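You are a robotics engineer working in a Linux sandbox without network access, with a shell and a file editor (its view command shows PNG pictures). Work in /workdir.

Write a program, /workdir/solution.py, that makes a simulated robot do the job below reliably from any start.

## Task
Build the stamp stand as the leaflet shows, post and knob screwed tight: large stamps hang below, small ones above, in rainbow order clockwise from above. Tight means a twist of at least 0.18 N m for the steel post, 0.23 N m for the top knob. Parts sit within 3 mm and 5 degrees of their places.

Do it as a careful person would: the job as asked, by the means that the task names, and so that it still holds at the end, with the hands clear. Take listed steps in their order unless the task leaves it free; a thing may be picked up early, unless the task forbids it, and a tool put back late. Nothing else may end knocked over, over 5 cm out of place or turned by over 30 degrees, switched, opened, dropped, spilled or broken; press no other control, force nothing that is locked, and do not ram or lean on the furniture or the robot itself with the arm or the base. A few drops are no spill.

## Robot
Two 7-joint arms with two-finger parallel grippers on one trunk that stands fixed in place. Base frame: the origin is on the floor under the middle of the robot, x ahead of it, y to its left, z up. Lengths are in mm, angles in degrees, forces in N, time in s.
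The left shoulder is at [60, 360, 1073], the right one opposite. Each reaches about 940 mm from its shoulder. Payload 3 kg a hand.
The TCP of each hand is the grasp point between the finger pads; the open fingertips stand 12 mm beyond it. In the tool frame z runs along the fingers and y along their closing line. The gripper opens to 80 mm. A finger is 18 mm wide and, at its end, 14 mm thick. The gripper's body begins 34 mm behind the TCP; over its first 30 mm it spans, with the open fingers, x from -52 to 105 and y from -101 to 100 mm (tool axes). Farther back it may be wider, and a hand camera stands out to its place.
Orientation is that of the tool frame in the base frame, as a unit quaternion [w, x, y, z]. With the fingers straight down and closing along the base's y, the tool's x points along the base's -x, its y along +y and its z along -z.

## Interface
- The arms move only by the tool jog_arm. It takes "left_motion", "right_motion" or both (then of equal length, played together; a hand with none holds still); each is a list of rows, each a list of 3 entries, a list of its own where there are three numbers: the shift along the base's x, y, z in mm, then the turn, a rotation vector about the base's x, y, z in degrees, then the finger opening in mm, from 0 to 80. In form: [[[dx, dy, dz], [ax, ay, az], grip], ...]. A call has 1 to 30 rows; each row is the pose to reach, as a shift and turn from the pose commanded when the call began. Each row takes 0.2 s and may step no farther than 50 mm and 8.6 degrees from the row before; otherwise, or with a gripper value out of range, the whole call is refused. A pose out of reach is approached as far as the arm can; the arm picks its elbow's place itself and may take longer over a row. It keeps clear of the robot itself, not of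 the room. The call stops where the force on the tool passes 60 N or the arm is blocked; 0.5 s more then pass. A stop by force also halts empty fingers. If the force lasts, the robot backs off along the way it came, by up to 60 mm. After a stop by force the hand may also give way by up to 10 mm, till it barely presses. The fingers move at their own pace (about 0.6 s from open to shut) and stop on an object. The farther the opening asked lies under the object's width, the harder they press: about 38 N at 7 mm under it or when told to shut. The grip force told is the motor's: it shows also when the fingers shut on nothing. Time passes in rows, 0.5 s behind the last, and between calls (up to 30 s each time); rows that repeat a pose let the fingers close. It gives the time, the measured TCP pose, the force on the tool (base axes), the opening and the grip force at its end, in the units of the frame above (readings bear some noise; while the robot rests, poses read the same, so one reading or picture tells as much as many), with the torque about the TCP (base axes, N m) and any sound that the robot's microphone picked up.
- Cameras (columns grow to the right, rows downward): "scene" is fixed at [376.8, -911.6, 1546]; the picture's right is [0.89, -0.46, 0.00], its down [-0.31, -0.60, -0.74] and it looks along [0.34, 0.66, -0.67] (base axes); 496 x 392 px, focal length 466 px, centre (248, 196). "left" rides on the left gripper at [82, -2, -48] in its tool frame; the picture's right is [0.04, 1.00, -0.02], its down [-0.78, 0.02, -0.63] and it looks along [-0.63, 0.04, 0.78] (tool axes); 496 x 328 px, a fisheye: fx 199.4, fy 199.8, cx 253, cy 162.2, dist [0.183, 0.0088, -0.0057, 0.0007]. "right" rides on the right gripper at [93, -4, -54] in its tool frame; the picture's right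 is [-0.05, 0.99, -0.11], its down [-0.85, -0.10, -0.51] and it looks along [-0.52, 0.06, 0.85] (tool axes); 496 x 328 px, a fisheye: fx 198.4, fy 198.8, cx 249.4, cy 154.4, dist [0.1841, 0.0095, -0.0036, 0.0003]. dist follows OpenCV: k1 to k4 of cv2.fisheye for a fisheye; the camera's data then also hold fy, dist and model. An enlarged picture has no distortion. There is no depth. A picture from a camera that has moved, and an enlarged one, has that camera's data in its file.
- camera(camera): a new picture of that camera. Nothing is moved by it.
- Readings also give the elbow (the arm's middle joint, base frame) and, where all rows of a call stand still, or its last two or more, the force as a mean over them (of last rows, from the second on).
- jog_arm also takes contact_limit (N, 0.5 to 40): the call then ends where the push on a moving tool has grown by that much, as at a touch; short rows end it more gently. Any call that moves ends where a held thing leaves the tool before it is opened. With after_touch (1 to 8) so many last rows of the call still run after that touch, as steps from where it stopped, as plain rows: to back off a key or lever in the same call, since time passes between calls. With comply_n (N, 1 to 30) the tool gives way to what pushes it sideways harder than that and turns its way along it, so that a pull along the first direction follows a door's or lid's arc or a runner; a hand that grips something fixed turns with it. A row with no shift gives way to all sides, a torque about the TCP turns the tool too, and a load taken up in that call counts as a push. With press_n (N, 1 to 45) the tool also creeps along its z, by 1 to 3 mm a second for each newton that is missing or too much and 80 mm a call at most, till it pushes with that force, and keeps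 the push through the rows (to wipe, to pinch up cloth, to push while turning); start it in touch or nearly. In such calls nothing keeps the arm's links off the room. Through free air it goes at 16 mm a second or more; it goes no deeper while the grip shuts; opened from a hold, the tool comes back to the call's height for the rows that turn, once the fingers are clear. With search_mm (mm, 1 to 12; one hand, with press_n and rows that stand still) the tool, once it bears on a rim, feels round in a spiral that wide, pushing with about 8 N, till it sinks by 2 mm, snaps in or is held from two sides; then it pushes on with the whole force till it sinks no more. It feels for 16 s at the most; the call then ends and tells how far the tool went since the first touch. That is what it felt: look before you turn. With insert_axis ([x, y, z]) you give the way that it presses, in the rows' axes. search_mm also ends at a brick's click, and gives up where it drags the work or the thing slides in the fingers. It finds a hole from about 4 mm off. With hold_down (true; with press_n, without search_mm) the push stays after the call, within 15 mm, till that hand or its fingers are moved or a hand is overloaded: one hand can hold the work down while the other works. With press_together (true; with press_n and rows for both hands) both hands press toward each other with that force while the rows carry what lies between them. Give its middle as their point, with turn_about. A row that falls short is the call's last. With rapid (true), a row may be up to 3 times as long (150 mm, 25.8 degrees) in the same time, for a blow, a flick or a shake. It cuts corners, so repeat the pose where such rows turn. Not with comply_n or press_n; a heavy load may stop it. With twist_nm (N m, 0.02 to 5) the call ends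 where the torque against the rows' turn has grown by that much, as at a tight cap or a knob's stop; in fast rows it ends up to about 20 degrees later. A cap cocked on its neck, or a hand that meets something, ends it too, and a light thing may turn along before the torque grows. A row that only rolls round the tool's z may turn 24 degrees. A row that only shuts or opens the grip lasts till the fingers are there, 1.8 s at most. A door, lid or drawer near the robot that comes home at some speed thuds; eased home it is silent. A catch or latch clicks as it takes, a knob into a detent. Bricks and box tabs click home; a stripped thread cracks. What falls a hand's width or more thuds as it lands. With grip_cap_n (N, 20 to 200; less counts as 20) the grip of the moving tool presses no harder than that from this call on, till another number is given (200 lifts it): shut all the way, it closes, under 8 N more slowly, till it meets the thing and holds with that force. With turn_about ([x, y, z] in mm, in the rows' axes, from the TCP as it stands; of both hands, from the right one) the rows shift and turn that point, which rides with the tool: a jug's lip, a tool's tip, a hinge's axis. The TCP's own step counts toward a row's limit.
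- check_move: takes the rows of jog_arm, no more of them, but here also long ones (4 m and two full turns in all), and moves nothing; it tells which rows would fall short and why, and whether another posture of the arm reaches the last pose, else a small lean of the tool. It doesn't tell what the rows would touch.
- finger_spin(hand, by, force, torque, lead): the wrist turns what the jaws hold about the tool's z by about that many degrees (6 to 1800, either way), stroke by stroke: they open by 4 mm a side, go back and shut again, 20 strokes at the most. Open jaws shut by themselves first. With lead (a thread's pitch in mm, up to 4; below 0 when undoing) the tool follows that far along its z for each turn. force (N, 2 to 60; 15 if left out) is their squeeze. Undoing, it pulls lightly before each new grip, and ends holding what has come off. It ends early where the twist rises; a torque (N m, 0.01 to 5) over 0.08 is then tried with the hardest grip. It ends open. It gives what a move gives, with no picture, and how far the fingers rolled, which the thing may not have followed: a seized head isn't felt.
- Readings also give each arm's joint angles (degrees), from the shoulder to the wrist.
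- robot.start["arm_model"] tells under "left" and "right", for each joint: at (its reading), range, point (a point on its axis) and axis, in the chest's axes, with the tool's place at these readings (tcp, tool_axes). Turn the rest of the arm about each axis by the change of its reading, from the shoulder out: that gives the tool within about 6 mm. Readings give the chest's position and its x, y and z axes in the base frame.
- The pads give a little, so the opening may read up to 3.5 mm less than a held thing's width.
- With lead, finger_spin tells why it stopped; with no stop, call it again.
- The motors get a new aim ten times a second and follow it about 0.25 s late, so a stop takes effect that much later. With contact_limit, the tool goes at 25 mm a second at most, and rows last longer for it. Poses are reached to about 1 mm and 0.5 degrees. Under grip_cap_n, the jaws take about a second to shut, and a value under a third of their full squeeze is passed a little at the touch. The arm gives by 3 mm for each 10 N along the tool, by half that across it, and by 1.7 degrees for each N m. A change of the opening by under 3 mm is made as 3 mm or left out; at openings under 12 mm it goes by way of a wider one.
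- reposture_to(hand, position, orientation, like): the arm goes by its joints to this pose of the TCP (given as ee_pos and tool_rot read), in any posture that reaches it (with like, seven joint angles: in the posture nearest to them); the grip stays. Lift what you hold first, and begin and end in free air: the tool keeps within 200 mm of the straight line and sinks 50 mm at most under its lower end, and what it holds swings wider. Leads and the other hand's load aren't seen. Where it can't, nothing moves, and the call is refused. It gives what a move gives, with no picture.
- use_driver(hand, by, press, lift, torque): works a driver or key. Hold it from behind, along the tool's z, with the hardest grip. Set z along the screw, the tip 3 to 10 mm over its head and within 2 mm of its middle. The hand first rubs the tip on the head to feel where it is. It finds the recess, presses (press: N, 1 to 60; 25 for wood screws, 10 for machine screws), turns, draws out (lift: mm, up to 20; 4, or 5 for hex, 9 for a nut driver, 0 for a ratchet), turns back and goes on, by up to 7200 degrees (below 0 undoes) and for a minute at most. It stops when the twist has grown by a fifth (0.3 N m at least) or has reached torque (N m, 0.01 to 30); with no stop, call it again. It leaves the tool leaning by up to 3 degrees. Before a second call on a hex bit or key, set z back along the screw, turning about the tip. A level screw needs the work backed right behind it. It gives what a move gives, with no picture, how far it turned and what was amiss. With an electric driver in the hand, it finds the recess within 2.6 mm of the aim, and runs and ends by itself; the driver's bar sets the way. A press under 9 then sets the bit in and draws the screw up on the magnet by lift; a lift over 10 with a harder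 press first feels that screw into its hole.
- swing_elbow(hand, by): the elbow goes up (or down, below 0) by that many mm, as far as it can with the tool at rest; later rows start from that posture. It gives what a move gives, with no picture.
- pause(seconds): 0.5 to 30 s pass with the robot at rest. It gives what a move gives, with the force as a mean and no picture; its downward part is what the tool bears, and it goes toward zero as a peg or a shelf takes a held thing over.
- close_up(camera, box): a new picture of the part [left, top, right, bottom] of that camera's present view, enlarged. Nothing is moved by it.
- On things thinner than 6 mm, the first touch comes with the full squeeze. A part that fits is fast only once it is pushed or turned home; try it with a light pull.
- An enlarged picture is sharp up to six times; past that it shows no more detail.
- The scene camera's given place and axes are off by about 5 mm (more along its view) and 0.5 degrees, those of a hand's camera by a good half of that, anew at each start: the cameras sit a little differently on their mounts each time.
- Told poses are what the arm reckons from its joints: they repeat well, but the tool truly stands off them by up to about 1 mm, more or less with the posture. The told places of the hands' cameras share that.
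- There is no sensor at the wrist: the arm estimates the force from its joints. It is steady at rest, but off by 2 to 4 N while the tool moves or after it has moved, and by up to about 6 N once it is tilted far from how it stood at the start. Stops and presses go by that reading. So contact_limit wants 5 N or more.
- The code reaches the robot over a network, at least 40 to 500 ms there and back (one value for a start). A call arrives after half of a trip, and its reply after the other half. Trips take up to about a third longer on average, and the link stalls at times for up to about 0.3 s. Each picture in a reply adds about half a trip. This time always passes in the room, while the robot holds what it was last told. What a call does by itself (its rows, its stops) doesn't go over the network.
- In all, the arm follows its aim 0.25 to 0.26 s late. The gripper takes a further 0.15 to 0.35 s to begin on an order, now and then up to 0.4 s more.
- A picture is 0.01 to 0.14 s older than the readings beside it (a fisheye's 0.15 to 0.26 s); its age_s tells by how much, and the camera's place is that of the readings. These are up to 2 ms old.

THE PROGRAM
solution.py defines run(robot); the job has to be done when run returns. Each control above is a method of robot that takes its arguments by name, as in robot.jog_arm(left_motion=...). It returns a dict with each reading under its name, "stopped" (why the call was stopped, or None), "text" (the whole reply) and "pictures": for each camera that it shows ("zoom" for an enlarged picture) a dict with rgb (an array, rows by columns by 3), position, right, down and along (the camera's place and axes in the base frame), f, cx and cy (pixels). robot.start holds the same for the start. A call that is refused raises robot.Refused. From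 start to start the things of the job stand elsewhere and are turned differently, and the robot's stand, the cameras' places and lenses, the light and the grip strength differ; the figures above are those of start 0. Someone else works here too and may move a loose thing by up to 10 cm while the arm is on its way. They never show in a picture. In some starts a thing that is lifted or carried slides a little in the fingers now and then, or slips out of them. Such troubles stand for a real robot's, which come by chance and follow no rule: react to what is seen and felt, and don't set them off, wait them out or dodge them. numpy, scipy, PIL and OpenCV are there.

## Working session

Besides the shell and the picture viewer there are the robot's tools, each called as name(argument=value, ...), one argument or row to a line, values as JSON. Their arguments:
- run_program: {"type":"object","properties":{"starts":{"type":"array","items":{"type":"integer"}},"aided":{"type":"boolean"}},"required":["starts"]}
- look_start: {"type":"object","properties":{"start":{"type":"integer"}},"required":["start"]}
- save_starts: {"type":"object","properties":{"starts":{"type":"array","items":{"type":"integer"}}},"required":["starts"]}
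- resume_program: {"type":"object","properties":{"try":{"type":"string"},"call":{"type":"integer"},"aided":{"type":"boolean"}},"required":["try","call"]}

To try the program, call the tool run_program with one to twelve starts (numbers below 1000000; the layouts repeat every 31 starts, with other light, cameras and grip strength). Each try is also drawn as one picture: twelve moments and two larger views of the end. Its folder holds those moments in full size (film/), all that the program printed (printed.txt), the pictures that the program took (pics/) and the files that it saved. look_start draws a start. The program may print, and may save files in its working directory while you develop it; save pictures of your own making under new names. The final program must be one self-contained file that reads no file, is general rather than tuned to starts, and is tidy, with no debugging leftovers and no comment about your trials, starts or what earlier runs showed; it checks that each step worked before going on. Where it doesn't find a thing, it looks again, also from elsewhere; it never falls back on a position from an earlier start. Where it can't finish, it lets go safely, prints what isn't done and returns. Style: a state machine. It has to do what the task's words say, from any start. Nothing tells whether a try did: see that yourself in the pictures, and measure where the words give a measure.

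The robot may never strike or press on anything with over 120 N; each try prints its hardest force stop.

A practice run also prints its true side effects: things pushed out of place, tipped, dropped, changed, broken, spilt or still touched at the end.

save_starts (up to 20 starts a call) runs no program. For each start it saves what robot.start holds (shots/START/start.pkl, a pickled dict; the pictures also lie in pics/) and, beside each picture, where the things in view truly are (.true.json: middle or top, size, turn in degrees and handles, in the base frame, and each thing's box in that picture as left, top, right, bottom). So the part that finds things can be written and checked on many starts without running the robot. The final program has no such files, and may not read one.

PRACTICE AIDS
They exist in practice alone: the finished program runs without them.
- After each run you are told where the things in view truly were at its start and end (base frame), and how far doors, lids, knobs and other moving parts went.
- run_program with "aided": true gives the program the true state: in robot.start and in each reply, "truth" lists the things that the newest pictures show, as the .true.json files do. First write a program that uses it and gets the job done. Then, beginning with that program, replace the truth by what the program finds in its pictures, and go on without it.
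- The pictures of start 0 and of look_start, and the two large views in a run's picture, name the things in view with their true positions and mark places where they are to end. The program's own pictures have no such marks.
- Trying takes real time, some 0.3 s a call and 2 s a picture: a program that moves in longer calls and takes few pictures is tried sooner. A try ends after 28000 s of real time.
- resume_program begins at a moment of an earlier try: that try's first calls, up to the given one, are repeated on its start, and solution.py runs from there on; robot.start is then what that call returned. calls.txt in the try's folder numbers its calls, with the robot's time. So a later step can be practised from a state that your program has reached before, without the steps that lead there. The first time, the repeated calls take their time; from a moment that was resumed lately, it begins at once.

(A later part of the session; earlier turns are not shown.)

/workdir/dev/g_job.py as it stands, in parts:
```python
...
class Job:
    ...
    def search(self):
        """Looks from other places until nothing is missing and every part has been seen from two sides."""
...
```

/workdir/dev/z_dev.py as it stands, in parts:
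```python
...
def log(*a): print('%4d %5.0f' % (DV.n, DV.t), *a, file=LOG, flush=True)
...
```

```bash
cd /workdir/dev && cat d_arm.py e_scene.py
```

```text
# ---------------------------------------------------------------- the arms

DOWN = np.diag([-1.0, 1.0, -1.0])
WRIST_BACK, WRIST_ASIDE, LIMB_LENGTH, LIMB_RADIUS = 207.0, 88.0, 362.0, 60.0
FOREARM_BALLS = ((0, 0), (0, 75), (70, 0), (70, 60), (140, 20), (210, 0), (280, 0))  # from the wrist: toward the elbow, to the left
LEAST_STRETCH, EASY_STRETCH, MOST_STRETCH = 260.0, 695.0, 714.0
ROLL_RANGE = {"left": (-185.0, 95.0), "right": (-95.0, 185.0)}
USUAL_POSTURE = (-38.0, 0.0, 145.0, 0.0, 72.0)
ROW_MM, ROW_DEGREES, MOST_ROWS, FULL_OPENING = 42.0, 8.0, 30, 80.0
WIDE_BOX = (95.0, 0.0, 405.0, 260.0)


class Trouble(Exception):
    """A move or a check didn't go as planned."""


class NoWay(Trouble):
    """A move wasn't made, since there is no clear way within reach."""


class Bump(Trouble):
    """A move through what should have been free air met something."""


def tool_axes(yaw, tilt=0.0):
    """Fingers down, the camera looking toward `yaw`, the fingertips tilted that way by `tilt`."""
    return turn(Z * yaw) @ turn(-Y * tilt) @ DOWN


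def eased(rows, ramp=3):
    """Shares of a way, row by row, that take about `rows` rows at full speed and begin and end gently."""
    if rows <= 0:
        return np.ones(1)
    for count in itertools.count(1):
        k = np.arange(1, count + 1)
        speeds = np.minimum(np.minimum(k, k[::-1]) / ramp, 1)
        if speeds.sum() >= rows:
            return np.cumsum(speeds) / speeds.sum()


class Arm:
    """One arm with its gripper and its camera."""

    def __init__(self, robot, hand, readings):
        self.robot, self.hand, self.readings = robot, hand, readings
        self.side = 1 if hand == "left" else -1
        self.shoulder = np.array(readings["chest position"]) + [60.0, 360.0 * self.side, 0.0]
        self.lens = robot.start["pictures"][hand]
        self.mount = inverse(self.T) @ camera_pose(self.lens)
        self.white = None
        self.opening, self.lost_hold = self.gap, False

    @property
    def T(self):
        w, *vector = self.readings[f"{self.hand}_tool_rot"]
        return pose(self.readings[f"{self.hand}_ee_pos"], Rotation.from_quat([*vector, w]).as_matrix())

    @property
    def gap(self):
        return self.readings[f"{self.hand}_finger_gap"]

    @property
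    def pressed(self):
        """Whether the hand is pushed by more than a part's weight and the reading's own error."""
        return norm(np.array(self.readings[f"{self.hand}_ft_force"])) > 12

    @property
    def twisted(self):
        return abs(self.readings[f"{self.hand}_joint angles"][2]) > 70

    def azimuth(self, point):
        return bearing(point - self.shoulder)

    def attitude(self, T):
        """The tool's lean (a rotation vector) and its yaw, counted the way that the wrist can roll."""
        return swing(-Z, T[:3, 2]), self.azimuth(T[:3, 3]) + self.roll(T)

    def roll(self, T):
        """How far the tool's yaw is from the direction in which the arm reaches out."""
        middle = sum(ROLL_RANGE[self.hand]) / 2
        yaw = np.degrees(np.arctan2(-T[1, 0] - T[0, 1], T[1, 1] - T[0, 0]))
        return middle + wrap(yaw - self.azimuth(T[:3, 3]) - middle)

    def stretch(self, T):
        """The distance from the shoulder to the wrist."""
        flange = T[:3, 3] - WRIST_BACK * T[:3, 2] - self.shoulder
        along = flange @ T[:3, 2]
        return np.hypot(along, norm(flange - along * T[:3, 2]) - WRIST_ASIDE)

    def forearm(self, T, swivels):
        """The middles of balls that fill the wrist and the forearm, with the elbow swung from the top by each swivel."""
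        axis = T[:3, 2]
        flange = T[:3, 3] - WRIST_BACK * axis
        bend = np.sqrt(max(0.0, LIMB_LENGTH ** 2 - self.stretch(T) ** 2 / 4))
        elbow = 0.6 * self.shoulder + 0.4 * flange + bend * heading(swivels)[:, :2] @ [Z, heading(self.azimuth(flange) + 90)]
        aside = unit(elbow - flange - np.outer((elbow - flange) @ axis, axis))
        wrist = flange + WRIST_ASIDE * aside
        return wrist[:, None] + FOREARM_BALLS @ np.stack([unit(elbow - wrist), np.cross(axis, aside)], 1)

    def reaches(self, T, leeway=0.0):
        low, high = ROLL_RANGE[self.hand]
        return low - leeway <= self.roll(T) <= high + leeway and LEAST_STRETCH - leeway < self.stretch(T) < MOST_STRETCH + leeway / 4

    def way(self, start, end, step=ROW_MM, ramp=3):
        """The poses, row by row, of a straight move."""
        (lean, yaw), (end_lean, end_yaw) = self.attitude(start), self.attitude(end)
        shift = end[:3, 3] - start[:3, 3]
        turning = abs(end_yaw - yaw) + 0.6 * norm(end_lean - lean)
        shares = eased(max(norm(shift) / step, max(turning, 1.2 * norm(end_lean - lean)) / ROW_DEGREES), ramp)
        return [pose(start[:3, 3] + k * shift, turn(lean + k * (end_lean - lean)) @ tool_axes(yaw + k * (end_yaw - yaw)))
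                for k in shares]

    def rows(self, start, poses):
        """The poses as rows of a jog. Turns past half a circle go on the way that they began."""
        rows, vector = [], np.zeros(3)
        for T in poses:
            short = turn_vector(T[:3, :3] @ start[:3, :3].T)
            long = short - 360 * unit(short)
            vector = long if norm(long - vector) < norm(short - vector) else short
            rows.append([(T[:3, 3] - start[:3, 3]).tolist(), vector.tolist(), float(min(self.opening, FULL_OPENING))])
        return rows

    def call(self, control, **arguments):
        reply = getattr(self.robot, control)(**arguments)
        self.readings.update(reply)
        return reply

    def play(self, poses, **options):
        """Runs through the poses, one to a row. Returns why the move was stopped, if it was."""
        for first in range(0, len(poses), MOST_ROWS):
            rows = self.rows(poses[first - 1] if first else self.T, poses[first:first + MOST_ROWS])
            reply = self.call("jog_arm", **{f"{self.hand}_motion": rows}, **options)
            if reply["stopped"]:
                self.lost_hold |= "left the tool" in reply["stopped"]
                return reply["stopped"]
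        return None

    def through(self, stations, step=ROW_MM, ramp=2):
        stations = (self.T, *stations)
        return [T for a, b in zip(stations, stations[1:]) for T in self.way(a, b, step, ramp)]

    def can_go(self, *stations):
        """Whether the robot itself finds the way through the stations within reach."""
        poses = self.through(stations)
        poses = poses[::-int(np.ceil(len(poses) / MOST_ROWS))][::-1]
        return "every row is in reach" in self.robot.check_move(**{f"{self.hand}_motion": self.rows(self.T, poses)})["text"]

    def move(self, *stations, step=ROW_MM):
        """Goes through the stations in straight lines, through free air. If it meets something, it draws back."""
        start, goal, poses = self.T, stations[-1], self.through(stations, step)
        stopped = self.play(poses)
        if not (stopped or self.pressed or self.is_at(goal)) and self.is_at(goal, 12.0):
            stopped = self.play(self.through([goal], step))
        if self.lost_hold and stopped:
            raise Trouble(f"the {self.hand} hand lost its hold")
        if stopped or self.pressed and not self.is_at(goal):
            gaps = [norm((T - self.T)[:3, 3]) for T in poses]
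            behind = [T for T, gap in zip(poses[:np.argmin(gaps)], gaps) if gap > 30]
            self.play(self.through([start, *behind][-1:], 10.0))
            raise Bump(f"the {self.hand} arm met something on its way")
        if not self.is_at(goal):
            raise Trouble(f"the {self.hand} arm fell short")

    def creep(self, *stations, step=5.0, limit=10.0):
        """Goes slowly through the stations. Returns whether it was stopped by a touch on the way."""
        stopped = self.play(self.through(stations, step, ramp=1), contact_limit=limit)
        if self.lost_hold:
            raise Trouble(f"the {self.hand} hand lost its hold")
        return bool(stopped)

    def is_at(self, T, tolerance=4.0):
        return norm(self.T[:3, 3] - T[:3, 3]) < tolerance and norm(turn_vector(self.T[:3, :3] @ T[:3, :3].T)) < tolerance

    def unwind(self):
        """Brings the arm back into its usual posture, with the fingers down. It needs free air all round."""
        position = self.T[:3, 3]
        orientation = np.roll(Rotation.from_matrix(tool_axes(0.0)).as_quat(), 1)
        with contextlib.suppress(self.robot.Refused):
            self.call("reposture_to", hand=self.hand, position=position.tolist(), orientation=orientation.tolist(),
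                      like=[float(self.azimuth(position)), *USUAL_POSTURE, float(self.azimuth(position))])

    def grip(self, opening):
        self.opening = opening
        self.play([self.T])
        self.lost_hold = False

    def picture(self, box=WIDE_BOX):
        return self.robot.close_up(camera=self.hand, box=[float(edge) for edge in box])["pictures"]["zoom"]

    def box_around(self, point, radius):
        """The part of the fisheye picture that shows a ball of this radius."""
        centre = apply(inverse(self.T @ self.mount), point)
        across = unit(np.cross(Y, centre))
        rim = centre + radius * np.array([across, -across, np.cross(unit(centre), across), np.cross(across, unit(centre))])
        angle = np.radians(angle_between(rim, Z))[:, None]
        spread = angle * (1 + sum(k * angle ** (2 * n + 2) for n, k in enumerate(self.lens["dist"])))
        pixels = [self.lens["cx"], self.lens["cy"]] + self.lens["f"] * spread * unit(rim[:, :2])
        size = np.array(self.lens["rgb"].shape[1::-1])
        return np.r_[np.clip(pixels.min(0), 0, size - 60), np.clip(pixels.max(0), 60, size)]

    def look(self, point=None, radius=None):
        """An enlarged view of the ball round a point, or a wide view."""
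        self.call("pause", seconds=0.5)
        picture = self.picture() if point is None else self.picture(self.box_around(point, radius))
        if self.white is None:
            self.white = white_of(picture)
        return View(picture, self.T, self.mount, self.gap, self.white)


# ---------------------------------------------------------------- the scene

STEPS = ("large disc", "post", "large stamp", "small disc", "knob", "small stamp")
CARRIER = {
    "large disc": ("foot", SHOULDER), "post": ("large disc", HUB_TOP), "large stamp": ("large disc", PLATE - HEAD_UNDER),
    "small disc": ("post", SHOULDER), "knob": ("small disc", HUB_TOP), "small stamp": ("small disc", PLATE - HEAD_UNDER),
}
STUD_OF = {"large disc": "foot", "post": "foot", "small disc": "post", "knob": "post"}
MONITOR_BEHIND = 215.0
USUAL_STRAY, FARTHEST_STRAY = 100.0, 280.0


def step_of(part):
    return STEPS.index(part.kind)


@functools.lru_cache(maxsize=None)
def surface_points(kind):
    points = []
    for _, radius, low, high in Part(kind, pose(), 1.0).cylinders():
        for z in np.linspace(low, high, int((high - low) / 16) + 2):
            for r in np.arange(radius, 3.0, -12.0) if z == high else [radius]:
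                points.append(heading(np.linspace(0, 360, 6 + int(0.55 * r), endpoint=False)) * r + Z * z)
    return np.concatenate(points)


def move_together(parts, motion):
    for part in parts:
        part.T = motion @ part.T


class Scene:
    """What is known of the desk: the stand so far, the loose parts and those yet to be found."""

    def __init__(self, desk, foot, discs, leaflet):
        self.desk, self.leaflet = desk, leaflet
        self.stand, self.loose = [foot], list(discs)
        self.missing = [Part(kind, foot.T, foot.scale, colour) for kind in OTHER_SIZE for colour in RAINBOW]
        self.missing += [Part(kind, foot.T, foot.scale) for kind in ("post", "knob")]
        self.stand_known, self.area, self.mirages = True, None, []
        width, slope = (LEAFLET_WIDTH + 8) * Y, turn(Y * LEAFLET_LEAN) @ Z * (LEAFLET_LENGTH + 4)
        self.fixed = apply(leaflet, np.concatenate([
            sheet_points(-width / 2 - 4 * X, width, slope, 12.0),
            sheet_points(-width / 2 + 5 * Z, width, X * slope[0], 25.0),
            sheet_points(MONITOR_BEHIND * X - 420 * Y, 760 * Y, 430 * Z, 22.0) / norm(leaflet[:3, 0])]))

    @property
    def foot(self):
        return self.stand[0]

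    @property
    def lead(self):
        """The part by which the stand is measured: its uppermost disc, or the bare foot."""
        return self.mounted("small disc") or self.mounted("large disc") or self.foot

    @property
    def known(self):
        return self.stand + self.loose

    @property
    def doubtful(self):
        return [part for part in self.loose if part.only_seen_from is not None]

    @property
    def complete(self):
        return self.stand_known and not self.missing and not self.doubtful

    def mounted(self, kind):
        return next((part for part in self.stand if part.kind == kind), None)

    def put(self, part, group=None):
        """Files the part under the stand, the loose or the missing parts; under none while it is held."""
        for parts in (self.stand, self.loose, self.missing):
            if part in parts and part.kind != "foot":
                parts.remove(part)
        if group is not None and part.kind != "foot":
            group.append(part)
        self.stand[1:] = sorted(self.stand[1:], key=step_of)

    def mark_out(self, views):
        """Notes the area that the kit lies in, which is sure to be desk, and the post's block with its peg."""
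        points = np.concatenate([part.origin + RING * part.radius for part in self.known])
        self.area = cv2.convexHull(np.float32(points[:, :2]))
        for post in (part for part in self.loose if part.kind == "post" and part.lowest > self.desk + 5):
            block = np.concatenate([BLOCK_TOP, BLOCK_TOP - Z * BLOCK_HEIGHT / 2, np.outer([8, 16, 24], Z)])
            self.fixed = np.concatenate([self.fixed, apply(find_block(post, views), block)])

    def obstacles(self, without=()):
        parts = [part for part in self.known if part not in without]
        return np.concatenate([self.fixed] + [apply(part.T, surface_points(part.kind) * part.scale) for part in parts])

    def obstacles_near(self, part, origin, on_stand):
        """What is in the way of the part at this place. On the stand, its own seat isn't."""
        points = self.obstacles([part])
        far = norm((points - origin)[:, :2])
        if on_stand:
            far[far < np.where(self.mounted(CARRIER[part.kind][0]).distance(points) < 1, 45, 20)] = np.inf
        return points[far < 420]

    def cleared(self, until=None):
        """The scene without its loose parts, and with the stand built up to the turn of the part `until`."""
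        future = copy.copy(self)
        future.stand, future.loose = list(self.stand), []
        for part in sorted(self.loose, key=step_of) if until else ():
            if step_of(part) < step_of(until) + bool(until.colour):
                future.stand += [part.at(turned(future.place_of(part), Z * angle, self.foot.origin)) for angle in (0, 30)]
        return future

    def place_of(self, part):
        """The pose in which the part belongs on the stand. A stamp's x axis points out of its slot."""
        kind, height = CARRIER[part.kind]
        carrier = self.mounted(kind)
        if not part.colour:
            yaw = (self.mounted("large disc") or part).yaw
            return pose([*self.mounted(STUD_OF[part.kind]).origin[:2], carrier.point(height)[2]], turn(Z * yaw))
        yaw = carrier.yaw - 60 * RAINBOW.index(part.colour)
        return pose(carrier.point(height) + heading(yaw) * (carrier.radius - SEAT_DEPTH * part.scale), turn(Z * yaw))

    def off_place(self, part):
        """How far the part is shifted from its place, and how far its slots are turned from the lower disc's."""
        place = self.place_of(part)
        return part.origin - place[:3, 3], wrap(part.yaw - bearing(place[:3, 0]), 60) * (part.kind == "small disc")

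    def sits_well(self, part, most_shift, most_angle):
        shift, angle = self.off_place(part)
        return abs(angle) < most_angle and (not part.colour or norm(shift) < most_shift)

    def find_on_stand(self, part, view):
        """Measures a disc on its stud or a stamp in its slot. False if it isn't there."""
        place, others = self.place_of(part), self.known
        for out in (0, 6, 12, 18) if part.colour else (0,):
            trial = part.at(pose(place[:3, 3] + out * place[:3, 0], turn(Z * part.yaw)))
            if not part.colour:
                turn_to_slots(trial, [view])
            fit([trial], [view], desk_freedoms(trial) + (slide(Z),) * (not part.colour), others)
            if trial.score >= GOOD_FIT and abs(trial.origin[2] - place[2, 3]) < 3.5:
                yaw = bearing(place[:3, 0]) + wrap(trial.yaw - bearing(place[:3, 0]), 60)
                part.T = pose(trial.origin, turn(Z * yaw))
                if not part.colour:
                    move_together(set(self.stand) - {part}, pose((part.origin - place[:3, 3]) * [1, 1, 0]))
                return True
        return False

    def inset(self, point):
        """How far a point lies inside the area that the kit was found in."""
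        return 0.0 if self.area is None else cv2.pointPolygonTest(self.area, tuple(point[:2]), True)

    def beyond_kit(self, point):
        return max(0.0, -self.inset(point))

    def is_desk(self, spot, radius):
        return self.inset(spot) > radius - 25

    def free_spots(self, part, room):
        """Places on the desk with this much room all round."""
        spots = work_grid(12.0, self.desk).reshape(-1, 3)
        spots = spots[[self.is_desk(spot, part.radius) for spot in spots]]
        points = self.obstacles([part])
        gaps = cKDTree(points[points[:, 2] < self.desk + 130, :2]).query(spots[:, :2])[0]
        return spots[gaps > room], gaps[gaps > room]

    def check_plates(self, views):
        """Measures the foot and the discs. One that isn't at the same place in two views needs another look."""
        for part in self.known:
            seen_in = witnesses(part, views, self.known)
            part.only_seen_from = None if len(seen_in) > 1 else (seen_in or views)[0].eye
        self.stand_known = self.foot.only_seen_from is None

    def observe(self, view, held=()):
        """Brings the scene up to date with a view."""
        view.leaflet = self.leaflet
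        if all(part.kind != "foot" for part in held):
            self.follow_stand(view, held)
        for part in list(self.loose):
            self.follow_loose(part, view, [*self.known, *held])
        self.look_for_missing([view], held)

    def follow_loose(self, part, view, others):
        """Measures a loose part, if the view shows enough of it."""
        share, doubtful = Outline(part, view, others).share, part in self.doubtful
        if share < 0.3 or view.pixels_per_mm(part.centre) < (0.5 if doubtful else 0.75):
            return
        trial = part.at(part.T)
        score = fit_loose(trial, [view], others, 4.0)
        if doubtful and score >= SURE_FIT and part.kind not in SCREWED and part.shows_two_sides(view.eye, part.only_seen_from):
            part.only_seen_from = None
        if share > (0.35 if part.kind in PLATES else 0.6):
            if score >= GOOD_FIT and view.pins_down(part.centre):
                part.T = trial.T
            elif score < POOR_FIT and (part.missed_from is None or part.shows_two_sides(view.eye, part.missed_from)):
                part.missed_from = view.eye
                self.put(part, self.missing)

    def look_for_missing(self, views, held=()):
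        for view in views:
            view.leaflet = self.leaflet
        for part in list(self.missing):
            may_be_mounted = self.stand_known and part.kind not in SCREWED and self.mounted(CARRIER[part.kind][0])
            if may_be_mounted and self.find_on_stand(part, views[-1]):
                self.put(part, self.stand)
        for thorough in (False, True):
            for sought in [part for part in self.missing if thorough or part.kind not in SCREWED or self.area is None]:
                options = [(rating - self.beyond_kit(guess.centre) / 2000, guess)
                           for rating, guess in sightings(sought, views, self.desk, [*self.known, *held], thorough)
                           if self.beyond_kit(guess.centre) < (FARTHEST_STRAY if thorough else USUAL_STRAY)
                           and all(norm(guess.centre - mirage.centre) > 40 for mirage in self.mirages if mirage.kind == guess.kind)]
                if options:
                    found = max(options, key=lambda option: option[0])[1]
                    part = self.identify(found, views) if sought.colour else sought
                    part.T, part.only_seen_from = found.T, found.only_seen_from
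                    self.put(part, self.loose)

    def disbelieve(self, part):
        """Takes what was thought to be the part for something else, so that it is sought elsewhere."""
        self.mirages.append(part.at(part.T))
        self.put(part, self.missing)

    def identify(self, stamp, views):
        """Which of the missing stamps this one is, by its hue and by where they were last seen."""
        hue = hue_of(stamp, views, self.known)
        part = min((part for part in self.missing if (part.kind, part.hues) == (stamp.kind, stamp.hues)),
                   key=lambda part: abs(part.hue - hue) - 30 * (norm(part.origin - stamp.origin) < 10))
        if self.area is None:
            part.hue = hue
        return part

    def follow_stand(self, view, held):
        """Measures the stand, and looks for it if it isn't where it was. Far from there, only a clear fit counts."""
        if self.stand_known:
            shown = [part for part in self.stand[::-1] if part.kind in PLATES and view.pixels_per_mm(part.centre) > 0.75
                     and view.elevation(part.origin) > LOW_SIGHT and Outline(part, view, [*self.known, *held]).share > 0.3]
            fits = (self.fit_stand(part, part.T, view, held, 5.0, least) for least in (FINE_FIT, SURE_FIT) for part in shown)
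            self.stand_known = not shown or any(fits)
        if not self.stand_known:
            lead = self.lead
            guesses = [lead] + candidates(lead, [view], lead.origin[2], others=self.loose, most=3)
            guesses += candidates(self.foot, [view], self.desk, others=self.loose, most=3)
            for origin in (np.r_[guess.origin[:2], lead.origin[2]] for guess in guesses):
                least = SURE_FIT if norm(origin - lead.origin) < 1.3 * USUAL_STRAY else CLEAR_FIT
                if not self.stand_known and view.elevation(origin) > LOW_SIGHT:
                    self.stand_known = self.fit_stand(lead, self.likeliest_turn(lead, origin, view), view, held, 12.0, least)

    def fit_stand(self, plate, T, view, held, reach, least_score):
        """Fits one of the stand's plates, beginning at the pose T. Only the uppermost one makes fine corrections."""
        T = shifted(T, Z * (self.desk - self.foot.origin[2]))
        others = [*(part.at(T @ inverse(plate.T) @ part.T) for part in self.stand), *self.loose, *held]
        trial = plate.at(T)
        found = fit_resting(trial, [view], others, reach) >= least_score
        if found and (plate is self.lead or norm(trial.origin - plate.origin) > 4):
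            move_together(self.stand, trial.T @ inverse(plate.T))
        return found

    def follow_lower_tier(self, view):
        """Measures how the large disc and its stamps are turned against the small disc."""
        tier = [part for part in self.stand if part.kind.startswith("large")]
        trials = [[part.at(turned(part.T, Z * angle, tier[0].origin)) for part in tier] for angle in (0, 7, 14)]
        best = max(trials, key=lambda trial: fit(trial, [view], (*ON_DESK, pivot(Z)), self.known))
        if best[0].score >= SURE_FIT:
            move_together(tier, best[0].T @ inverse(tier[0].T))

    def likeliest_turn(self, lead, origin, view):
        """The pose of the stand's leading part at this place, turned by its slots and the stamps' colours."""
        trial = lead.at(pose(origin, lead.T[:3, :3]))
        if "disc" in lead.kind:
            turn_to_slots(trial, [view])

        def colours_seen(T):
            heads = [(part.hues, apply(T @ inverse(lead.T), part.point(HEAD_TOP - 5) + RING * 7)) for part in self.stand if part.colour]
            return sum((view.sees(head) & (view.tint(view.project(head), hues) > 0.45)).mean() for hues, head in heads)

        step = max(range(-2, 4), key=lambda step: colours_seen(turned(trial.T, Z * 60 * step)) - 0.15 * np.sqrt(abs(step)))
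        return turned(trial.T, Z * 60 * step)
```

```bash
cd /workdir && ls | head -30; ls runs 2>/dev/null | tail -3; cat dev/lg; cat dev/z_dev.py
```

```text
dev
dev_bak_015
dev_bak_023
dev_bak_025
dev_bak_029
dev_bak_036
mont.py
pics
runs
shots
solution.py
start0
tr.py
038_start200
038_start201
038_start217
#!/bin/bash
# lg run from to [all]
awk -v a=$2 -v b=$3 '$1>=a && $1<=b' /workdir/runs/$1/log.txt | { [ -n "$4" ] && cat || grep -v '     \. '; } | sed -e 's/; the c.*//' -e 's/\.0\([],)]\)/\1/g' -e "s/np.float64//;s/('contact_limit', /(cl /;s/ (left hand)//;s/ (right hand)//;s/the force on the tool changed by as much as was asked/force/;s/the torque grew by the amount asked/twist/;s/  */ /g;s/, /,/g;s/'//g" | cut -c1-${W:-210}


# ================================================================ DEV LOGGING (not in the final file)
import pickle, time, traceback, types, base64, io
np.set_printoptions(precision=1, suppress=True, linewidth=200)
LOG = open('log.txt', 'w'); DV = types.SimpleNamespace(fit=0, n=0, t=0.0, truth={}, job=None, pic=0, depth=0)
def log(*a): print('%4d %5.0f' % (DV.n, DV.t), *a, file=LOG, flush=True)
def plain(job):
    sc = job.scene; ps = sc.stand + sc.loose + sc.missing
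    if job.part is not None and job.part not in ps: ps = ps + [job.part]
    ix = lambda L: [ps.index(p) for p in L]
    return dict(parts=[dict(p.__dict__) for p in ps], groups={k: ix(getattr(sc, k)) for k in ('stand', 'loose', 'missing')},
                scene={k: v for k, v in sc.__dict__.items() if k not in ('stand', 'loose', 'missing', 'mirages')}, tight=ix(job.tight),
                arms=[dict(mount=a.mount, white=a.white, opening=a.opening, lens=a.lens) for a in job.arms], arm=job.arms.index(job.arm),
                readings={k: v for k, v in job.arm.readings.items() if k not in ('pictures', 'truth')}, hold=job.hold, relay=job.relay, more=dict(wound=job.wound, inspected=job.inspected, spin=job.spin),
                part=None if job.part is None else ps.index(job.part), n=DV.n)
def restore(robot, d):
    robot.start = dict(d['readings'], pictures={h: a['lens'] for h, a in zip(HANDS, d['arms'])})
    job = Job(robot); ps = []
    for e in d['parts']:
        ps.append(Part(e['kind'], e['T'], e['scale'], e['colour'])); ps[-1].__dict__.update(e, hues=ps[-1].hues)
    sc = job.scene = Scene(d['scene']['desk'], ps[0], [], d['scene']['leaflet']); sc.__dict__.update(d['scene'])
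    for k, v in d['groups'].items(): setattr(sc, k, [ps[i] for i in v])
    for a, e in zip(job.arms, d['arms']): a.__dict__.update(e); job.measures[a] = (sc.desk, ps[0].scale)
    job.planner = Planner(sc, job.arms); job.tight = {ps[i] for i in d['tight']}; job.arm = job.arms[d['arm']]
    job.hold, job.relay, job.part = d['hold'], d['relay'], None if d['part'] is None else ps[d['part']]; DV.n = d['n']; job.__dict__.update(d.get('more', {}))
    return job
class Spy:
    def __init__(s, robot): s.r = robot; s.start = robot.start; s.Refused = robot.Refused
    def __getattr__(s, name):
        def f(**kw):
            DV.n += 1; r = getattr(s.r, name)(**kw); DV.t = r.get('time', DV.t)
            for t in r.get('truth') or []: DV.truth[t['name']] = t
            h = 'left' if 'left_motion' in kw else kw.get('hand', 'right')
            if name == 'check_move' and 'every row' not in r['text']: log('   CHECK', r['text'][:400].replace('\n', ' '), DV.job.arm.readings[h + '_joint angles'])
            if name in ('jog_arm', 'reposture_to'):
                o = {k: v for k, v in kw.items() if 'motion' not in k}
                extra = [l for l in r['text'].split('\n') if not l.startswith(('time', 'left', 'right', 'chest', 'stopped'))]
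                log('    .' if not (r['stopped'] or extra) else '    !', h[0], len(kw.get(h + '_motion', [])), *o.items(), r[h + '_ee_pos'], 'F', r[h + '_ft_force'], 'Mz', r[h + '_moment'][2], 'gap', r[h + '_finger_gap'], r[h + '_grasp_force'], 'q', np.round(r[h + '_joint angles']).astype(int), (r['stopped'] or '')[:90], ' '.join(extra)[:250])
            if name == 'close_up': DV.last = r['pictures']['zoom']
            return r
        return f
def tname(p): return {'foot': 'stamp stand foot', 'post': 'steel post', 'knob': 'top knob'}.get(p.kind, str(p).replace(' disc', ' slotted disc'))
def terr(p):
    t = DV.truth.get(tname(p))
    return '' if not t else f"err {p.centre - t['centre']} tilt {t['tilt']} yaw {t['yaw']}" + (f" dyaw {wrap(p.yaw - t['yaw'] - 30, 60):.1f}" if 'disc' in p.kind else '')
def patch(owner, name, after=None, before=None):
    old = getattr(owner, name) if owner else globals()[name]
    def new(*a, **k):
        if before: before(*a, **k)
        t = time.process_time(); r = old(*a, **k); DV.cpu = time.process_time() - t
        if after: after(r, *a, **k)
        return r
    new.__name__ = name
    setattr(owner, name, new) if owner else globals().__setitem__(name, new)
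def state(name):
    old = getattr(Job, name)
    def new(job):
        if name in ('choose', 'deliver', 'screw', 'recover') and job.scene: pickle.dump(plain(job), open(f'st_{DV.n:04d}.pkl', 'wb'))
        log(name.upper(), job.part, job.arm.hand)
        if DV.n > STOP_CALL or DV.t > STOP_TIME or (name == 'choose' and job.hold is None and len(job.scene.stand) >= STOP_STAND and job.scene.stand[-1].kind not in SCREWED): return None
        try: return old(job)
        except (Trouble, job.robot.Refused) as e: log('  TROUBLE', repr(e)); raise
    new.__name__ = name; setattr(Job, name, new)
for _n in 'survey calibrate take_stock search sort_out choose fetch deliver set_down mount hang check adjust realign screw run_down tighten bed_in let_go move_stand remeasure inspect recover finish'.split(): state(_n)
def _look(view, arm, *a, **k):
    job = DV.job; DV.pic = DV.n
    p = dict(DV.last); p['rgb'] = cv2.imencode('.png', np.ascontiguousarray(p['rgb']))[1]
    d = plain(job) if job.scene else None
    if d:
        for e in d['arms']: e['lens'] = {**e['lens'], 'rgb': None}
    pickle.dump(dict(picture=p, tool=view.tool, mount=view.mount, gap=view.gap, white=arm.white, state=d, truth=dict(DV.truth)), open(f'v_{DV.n:04d}.pkl', 'wb'))
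patch(Arm, 'look', _look)
patch(Scene, 'fit_stand', lambda r, sc, lead, T, view, *a: log('  stand', lead, r, '%.2f' % DV.fit, 'el %.2f' % unit(view.T[:3, 3] - lead.origin)[2], 'moved', lead.origin - T[:3, 3], '%.1f' % wrap(lead.yaw - bearing(T[:3, 0])), terr(lead)))
patch(Scene, 'follow_lower_tier', lambda r, sc, v: log('  lower', '%.1f' % sc.off_place(sc.lead)[1], terr(sc.mounted('large disc'))))
patch(None, 'fit', lambda r, *a, **k: setattr(DV, 'fit', r))
patch(None, 'fit_mount', lambda r, p, vs, *a: log('  calib', p, '%.2f scale %.4f' % (r, p.scale), p.origin, terr(p)))
patch(None, 'measure_hold', lambda r, p, hold, view, *a: log('  hold', p, '%.2f' % DV.fit, 'tcp shift', apply(r @ inverse(hold), 0 * Z), 'rot', turn_vector(r[:3, :3] @ hold[:3, :3].T), terr(p.at(view.tool @ r))))
def _on(r, sc, p, *a):
    sh, ang = sc.off_place(p); pl = sc.place_of(p); s = ''
    c = DV.truth.get(tname(sc.mounted(CARRIER[p.kind][0]))); t = DV.truth.get(tname(p))
    if c and t and p.colour:
        d = np.subtract(t['centre'], c['centre']); rr = norm(d[:2]); s = 'TRUE r %+.1f t %+.1f' % (rr - (sc.mounted(CARRIER[p.kind][0]).radius - SEAT_DEPTH * p.scale), rr * np.radians(wrap(bearing(d) - c['yaw'] - 30, 60)))
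    log('  placed', p, r, '%.2f' % DV.fit, 'off', sh @ pl[:3, :3], '%.1f' % ang, s, terr(p))
patch(Scene, 'find_on_stand', _on)
patch(Scene, 'put', None, lambda sc, p, g=None: (g is sc.missing or p in sc.missing and sc.area is not None) and log('  LOST' if g is sc.missing else '  FOUND', p, '%.2f' % DV.fit, p.only_seen_from is not None, p.origin, p.axis, terr(p)))
patch(Planner, 'next_move', lambda r, pl, g: log('  plan turn', r[0], r[1] and (str(r[1].part), r[1].arm.hand, r[1].tilt, round(r[1].arm.roll(r[1].T)), round(r[1].cost, 1)), 'cpu %.1f' % DV.cpu))
def _stroke(r, job, *a, **k):
    s = ''
    if DV.truth and TRUTH_LOOKS:
        job.robot.camera(camera=job.arm.hand); s = [(n.split()[0][:2], DV.truth[n]['centre'], DV.truth[n]['yaw']) for n in ('stamp stand foot', 'large slotted disc', 'steel post', 'small slotted disc') if n in DV.truth]
    log('  stroke', np.round(a), k, '-> %.0f' % r[0], r[1], s)
patch(Job, 'stroke', _stroke)
patch(Job, 'confirm', lambda r, job, p: log('  confirmed', p, p in job.scene.loose, terr(p)))
patch(Job, 'line_up', lambda r, job, *a: log('  way', r and [T[:3, 3] for T in r]))
STOP_CALL, STOP_STAND, TRUTH_LOOKS, RESUME, FIRST = 2500, 99, False, None, 'choose'
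STOP_TIME = 1300
def run(robot):
    spy = Spy(robot)
    for t in robot.start.get('truth') or []: DV.truth[t['name']] = t
    try:
        if RESUME:
            job = DV.job = restore(spy, pickle.loads(base64.b64decode(RESUME))); job.survey = getattr(job, FIRST)
        else: job = DV.job = Job(spy)
        job.run()
    except Exception: log('CRASH', traceback.format_exc()); print('CRASH')
    log('END cpu %.0f' % time.process_time())
```

```bash
cd /workdir/dev && W=330 ./lg 038_start197 596 616 a | cut -c1-330; W=400 ./lg 038_start170 282 288 a
```

```text
 597 1070 stand small disc True 0.84 el 0.87 moved [ 0.2 0.6 -0.3] -0.0 err [0.4 0.1 0.1] tilt 0 yaw 23.0 dyaw 0.5
 598 1073 . r 8 (cl 10) [719.9,-106.8,1002.8] F [0.3,-0.8,2.2] Mz -0.1 gap 44.7 0.1 q [ 30 32 -12 83 7 65 -154] 
 600 1074 stand small disc True 0.92 el 0.79 moved [-0.3 -0.3 -0. ] -0.0 err [ 0.2 -0.2 0.1] tilt 0 yaw 23.0 dyaw 0.5
 601 1076 . r 5 (cl 10) [719.9,-106.7,978.5] F [-2.4,-0.1,0.8] Mz -0.36 gap 44.7 0.1 q [ 30 33 -11 85 7 62 -154] 
 602 1078 . r 1 [720.4,-106.6,978.6] F [-2.8,1.9,0.5] Mz -0.22 gap 30.6 40.0 q [ 30 33 -11 85 7 62 -154] 
 603 1079 . r 1 [720.4,-106.6,978.7] F [-0.6,3.8,-4.5] Mz -0.23 gap 30.6 40.0 q [ 30 33 -11 85 7 62 -154] 
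 604 1080 . r 1 [720,-106.9,978.8] F [0.1,2.7,-9.1] Mz -0.22 gap 30.6 39.9 q [ 30 33 -11 85 7 62 -154] 
 605 1081 . r 1 [719.6,-107.2,978.9] F [-0.5,1.9,-13.4] Mz -0.2 gap 30.6 39.9 q [ 30 33 -11 85 7 62 -154] 
 606 1081 . r 1 [720.5,-107.9,982] F [-1.8,0.6,-20.4] Mz -0.41 gap 30.6 40.0 q [ 30 33 -11 85 7 63 -154] 
 607 1084 ! r 30 [721.8,-107.4,998.7] F [-0.8,-1.5,-0.4] Mz -0.11 gap 0.0 28.1 q [ 35 33 -19 84 11 64 -112] stopped in row 9: the held thing left the tool
 607 1084 stroke [240. 8. 0.] {} -> 44 True 
 608 1086 . r 7 [722.3,-107.5,997.8] F [-5,-3.7,18.9] Mz -0.04 gap 0.0 28.1 q [ 35 34 -18 83 11 64 -112] 
 609 1088 . r 1 [723.3,-107,997.9] F [-0.3,0.5,1.4] Mz -0.39 gap 33.8 0.0 q [ 35 34 -18 83 11 65 -112] 
 610 1089 . r 1 [722.9,-107.4,997.4] F [-0.1,-0.1,-0.3] Mz -0.35 gap 42.8 0.0 q [ 35 34 -18 83 11 65 -112] 
 611 1091 . r 7 [720.8,-107.8,1045.7] F [-1.1,-0.3,0.7] Mz -0.18 gap 42.8 0.1 q [ 35 31 -18 80 10 70 -111] 
 611 1091 TROUBLE Trouble(the right arm fell short)
 611 1091 RECOVER knob right
 613 1092 stand small disc False 0.62 el 0.88 moved [0. 0. 0.] 0.0 err [2.7 4.2 0.1] tilt 0 yaw -5.0 dyaw -15.1
 613 1092 stand small disc True 0.62 el 0.88 moved [-2.4 -3.6 0.2] 15.5 err [0.3 0.6 0.3] tilt 0 yaw -5.0 dyaw 0.4
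 613 1092 CHOOSE knob right
 613 1092 plan turn 180 (small blue stamp,right,22,48,(5.2)) cpu 0.8
 613 1092 MOVE_STAND small blue stamp right
 615 1095 . r 4 [719.4,-111.9,1039.4] F [-1,-1.2,0.5] Mz -0.16 gap 42.8 0.0 q [ 36 31 -20 81 11 70 -96] 
 282 560 . r 1 [708,-41.1,928] F [0.1,1.5,-29.2] Mz -0.06 gap 24.0 57.2 q [ -15 61 64 79 -55 74 -125] 
 283 567 . r 30 [708.5,-41.6,944.6] F [-2.9,-5,4.3] Mz -0.08 gap 7.6 56.9 q [ 0 44 35 80 -26 64 87] 
 284 568 . r 3 [709.1,-42.3,944.6] F [-3.3,-8.3,6.1] Mz -0.05 gap 7.4 56.6 q [ 3 43 32 81 -23 63 102] 
 284 568 stroke [240. 8. 0.] {} -> 240 False 
 285 570 . r 7 [709.1,-42.3,944.5] F [-7.1,-9.4,25.4] Mz -0.28 gap 7.4 57.1 q [ 3 43 32 81 -23 63 102] 
 286 573 . r 1 [709.2,-42.3,944.7] F [-0.3,-0.7,1.3] Mz -0.26 gap 27.4 0.1 q [ 3 42 31 81 -23 62 102] 
 287 575 . r 1 [709.2,-42.3,944.6] F [-0.3,-0.7,1.2] Mz -0.26 gap 35.4 0.1 q [ 3 42 31 81 -23 62 102] 
 288 577 . r 6 [707.5,-40.8,987] F [-0.8,-0.3,-0.6] Mz -0.32 gap 35.4 0.1 q [ 3 40 32 78 -21 68 100] 
 288 577 TROUBLE Trouble(the right arm fell short)
 288 577 RECOVER post right
```

```bash
cd /workdir/dev && cat > ms.py <<'E'
import re,glob,sys
tot=0;bad=0
for f in sorted(glob.glob('/workdir/runs/'+sys.argv[1]+'/log.txt')):
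    L=open(f).read().split('\n'); out=[]
    for i,l in enumerate(L):
        if ' MOVE_STAND ' in l:
            seg=[]
            for m in L[i+1:]:
                if re.search(r' (REMEASURE|RECOVER) ',m): break
                r=re.search(r'\[([-\d., ]+)\] F \[([-\d., ]+)\] Mz (\S+) gap (\S+) (\S+)',m)
                if r: seg.append((float(r[1].split(',')[2]),float(r[2].split(',')[2]),float(r[4]),float(r[5]),m))
                elif 'stroke' in m: seg.append(None)
            g=[s for s in seg if s is None or s[3]>15]
            if None not in g: continue
            k=g.index(None); h=[s for s in g[:k] if ' r 1 ' in s[4] or ' l 1 ' in s[4]]
            tot+=1; slip=g[k-1][2]<g[0][2]-2; bad+=slip
            out.append('%s n%d F%.0f dz%.1f|dz%.1f F%.0f|end dz%.1f F%.0f%s'%(l.split()[3][:4],len(h)-1,h[-1][1],h[-1][0]-g[0][0],g[k-1][0]-g[0][0],g[k-1][1],g[-1][0]-g[0][0],g[-1][1],' SLIP' if slip else ''))
            grip=g[0][3]
    if out: print(f.split('/')[3],grip,' ; '.join(out))
print(tot,bad)
E
python3 ms.py '03[278]*' | cut -c1-250; python3 ms.py '02[345]*' | grep -c SLIP;  python3 ms.py '02[345]*' | tail -1
```

```text
032_start155 35.1 larg n3 F-18 dz1.4|dz3.7 F-16|end dz0.9 F-5
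032_start157 42.1 larg n4 F-18 dz10.7|dz11.1 F-18|end dz1.0 F-12 ; larg n3 F-19 dz1.9|dz2.6 F-18|end dz0.8 F-4
032_start158 41.3 larg n3 F-19 dz3.4|dz3.5 F-19|end dz0.1 F-6 ; larg n3 F-20 dz2.5|dz3.6 F-17|end dz0.0 F-2 ; smal n4 F-23 dz3.8|dz4.2 F-22|end dz-0.3 F-8
032_start160 58.4 larg n4 F-32 dz0.0|dz1.1 F-28|end dz1.1 F-1 ; smal n4 F-30 dz0.0|dz0.0 F-30|end dz0.0 F-3 ; smal n4 F-19 dz0.0|dz0.1 F-30|end dz0.1 F-4
032_start161 48.6 larg n3 F-17 dz4.0|dz3.7 F-17|end dz0.1 F-6 ; smal n4 F-21 dz4.7|dz11.5 F-22|end dz0.4 F-19
032_start162 33.5 larg n3 F-15 dz4.1|dz8.8 F-15|end dz0.8 F-13
032_start163 33.3 larg n4 F-27 dz0.1|dz1.9 F-24|end dz1.8 F-5 ; smal n4 F-28 dz0.0|dz0.3 F-31|end dz0.5 F-2
032_start164 32.1 larg n3 F-18 dz1.2|dz2.3 F-19|end dz2.1 F-2 ; smal n4 F-20 dz3.4|dz4.8 F-19|end dz1.7 F2
032_start45 68.4 larg n3 F-15 dz3.5|dz3.6 F-15|end dz1.0 F-1
032_start75 60.9 larg n2 F-14 dz1.2|dz1.6 F-13|end dz0.1 F-2
037_start165 56.9 larg n4 F-22 dz4.7|dz4.1 F-22|end dz0.6 F-6 ; smal n4 F-22 dz3.9|dz2.9 F-23|end dz0.0 F-7
037_start166 30.8 larg n4 F-29 dz0.4|dz1.7 F-29|end dz0.8 F-7 ; smal n4 F-31 dz0.2|dz3.0 F-25|end dz3.1 F-3
037_start168 51.7 larg n3 F-2 dz11.2|dz11.3 F4|end dz11.2 F23 ; larg n2 F-14 dz1.0|dz0.8 F-14|end dz0.2 F-4
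037_start169 37.7 larg n3 F-19 dz4.2|dz4.1 F-16|end dz0.3 F-3
037_start186 41.3 larg n4 F-22 dz12.3|dz13.4 F-22|end dz0.8 F-20
037_start187 53.7 larg n3 F-14 dz3.7|dz8.3 F-14|end dz0.4 F-11 ; smal n3 F-20 dz2.3|dz2.0 F-20|end dz0.4 F-7
037_start188 58.1 larg n4 F-26 dz0.5|dz0.7 F-29|end dz0.3 F-3
037_start189 30.4 larg n4 F-29 dz0.2|dz1.0 F-29|end dz0.9 F-1
037_start190 37.8 smal n4 F-26 dz0.1|dz1.5 F-30|end dz1.4 F0
037_start191 51.6 larg n4 F-28 dz3.8|dz3.2 F-27|end dz-0.1 F-8
038_start170 57.0 larg n4 F-29 dz0.3|dz16.9 F6|end dz16.8 F25 SLIP ; larg n4 F-21 dz0.2|dz11.3 F-1|end dz11.2 F19
038_start192 66.4 larg n3 F-16 dz2.4|dz2.4 F-17|end dz0.0 F-3 ; larg n3 F-18 dz1.6|dz3.1 F-17|end dz-0.1 F-4 ; smal n4 F-22 dz1.2|dz11.2 F-20|end dz1.5 F-17
038_start193 45.8 larg n2 F-13 dz2.3|dz3.3 F-11|end dz0.8 F-4
038_start194 45.3 larg n3 F-16 dz3.0|dz3.1 F-17|end dz0.4 F-6 ; smal n3 F-21 dz1.4|dz1.2 F-21|end dz1.0 F-6
038_start196 53.9 larg n3 F-15 dz4.5|dz4.2 F-14|end dz0.4 F-4 ; smal n3 F-17 dz3.4|dz3.5 F-17|end dz0.2 F-6 ; smal n3 F-19 dz3.9|dz3.5 F-17|end dz0.0 F-4
038_start197 40.0 larg n3 F-16 dz3.7|dz4.0 F-14|end dz0.2 F-4 ; smal n4 F-20 dz3.4|dz20.1 F-0|end dz19.2 F19 SLIP ; smal n3 F-21 dz1.5|dz2.3 F-22|end dz0.1 F-4
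038_start198 50.6 larg n3 F-20 dz3.3|dz4.5 F-18|end dz0.7 F-2 ; smal n4 F-19 dz10.7|dz11.3 F-22|end dz0.8 F-18
038_start199 53.2 larg n4 F-19 dz12.5|dz11.1 F-22|end dz1.0 F-18
038_start200 60.9 larg n3 F-16 dz4.1|dz3.7 F-16|end dz0.7 F-4
038_start201 52.5 larg n4 F-25 dz4.3|dz11.9 F-24|end dz0.0 F-22 ; larg n4 F-24 dz4.4|dz4.0 F-24|end dz0.0 F-8 ; smal n4 F-16 dz0.4|dz1.9 F-26|end dz0.1 F-8
038_start217 67.2 larg n3 F-14 dz4.3|dz4.5 F-14|end dz0.1 F-4
54 2
0
51 0
```

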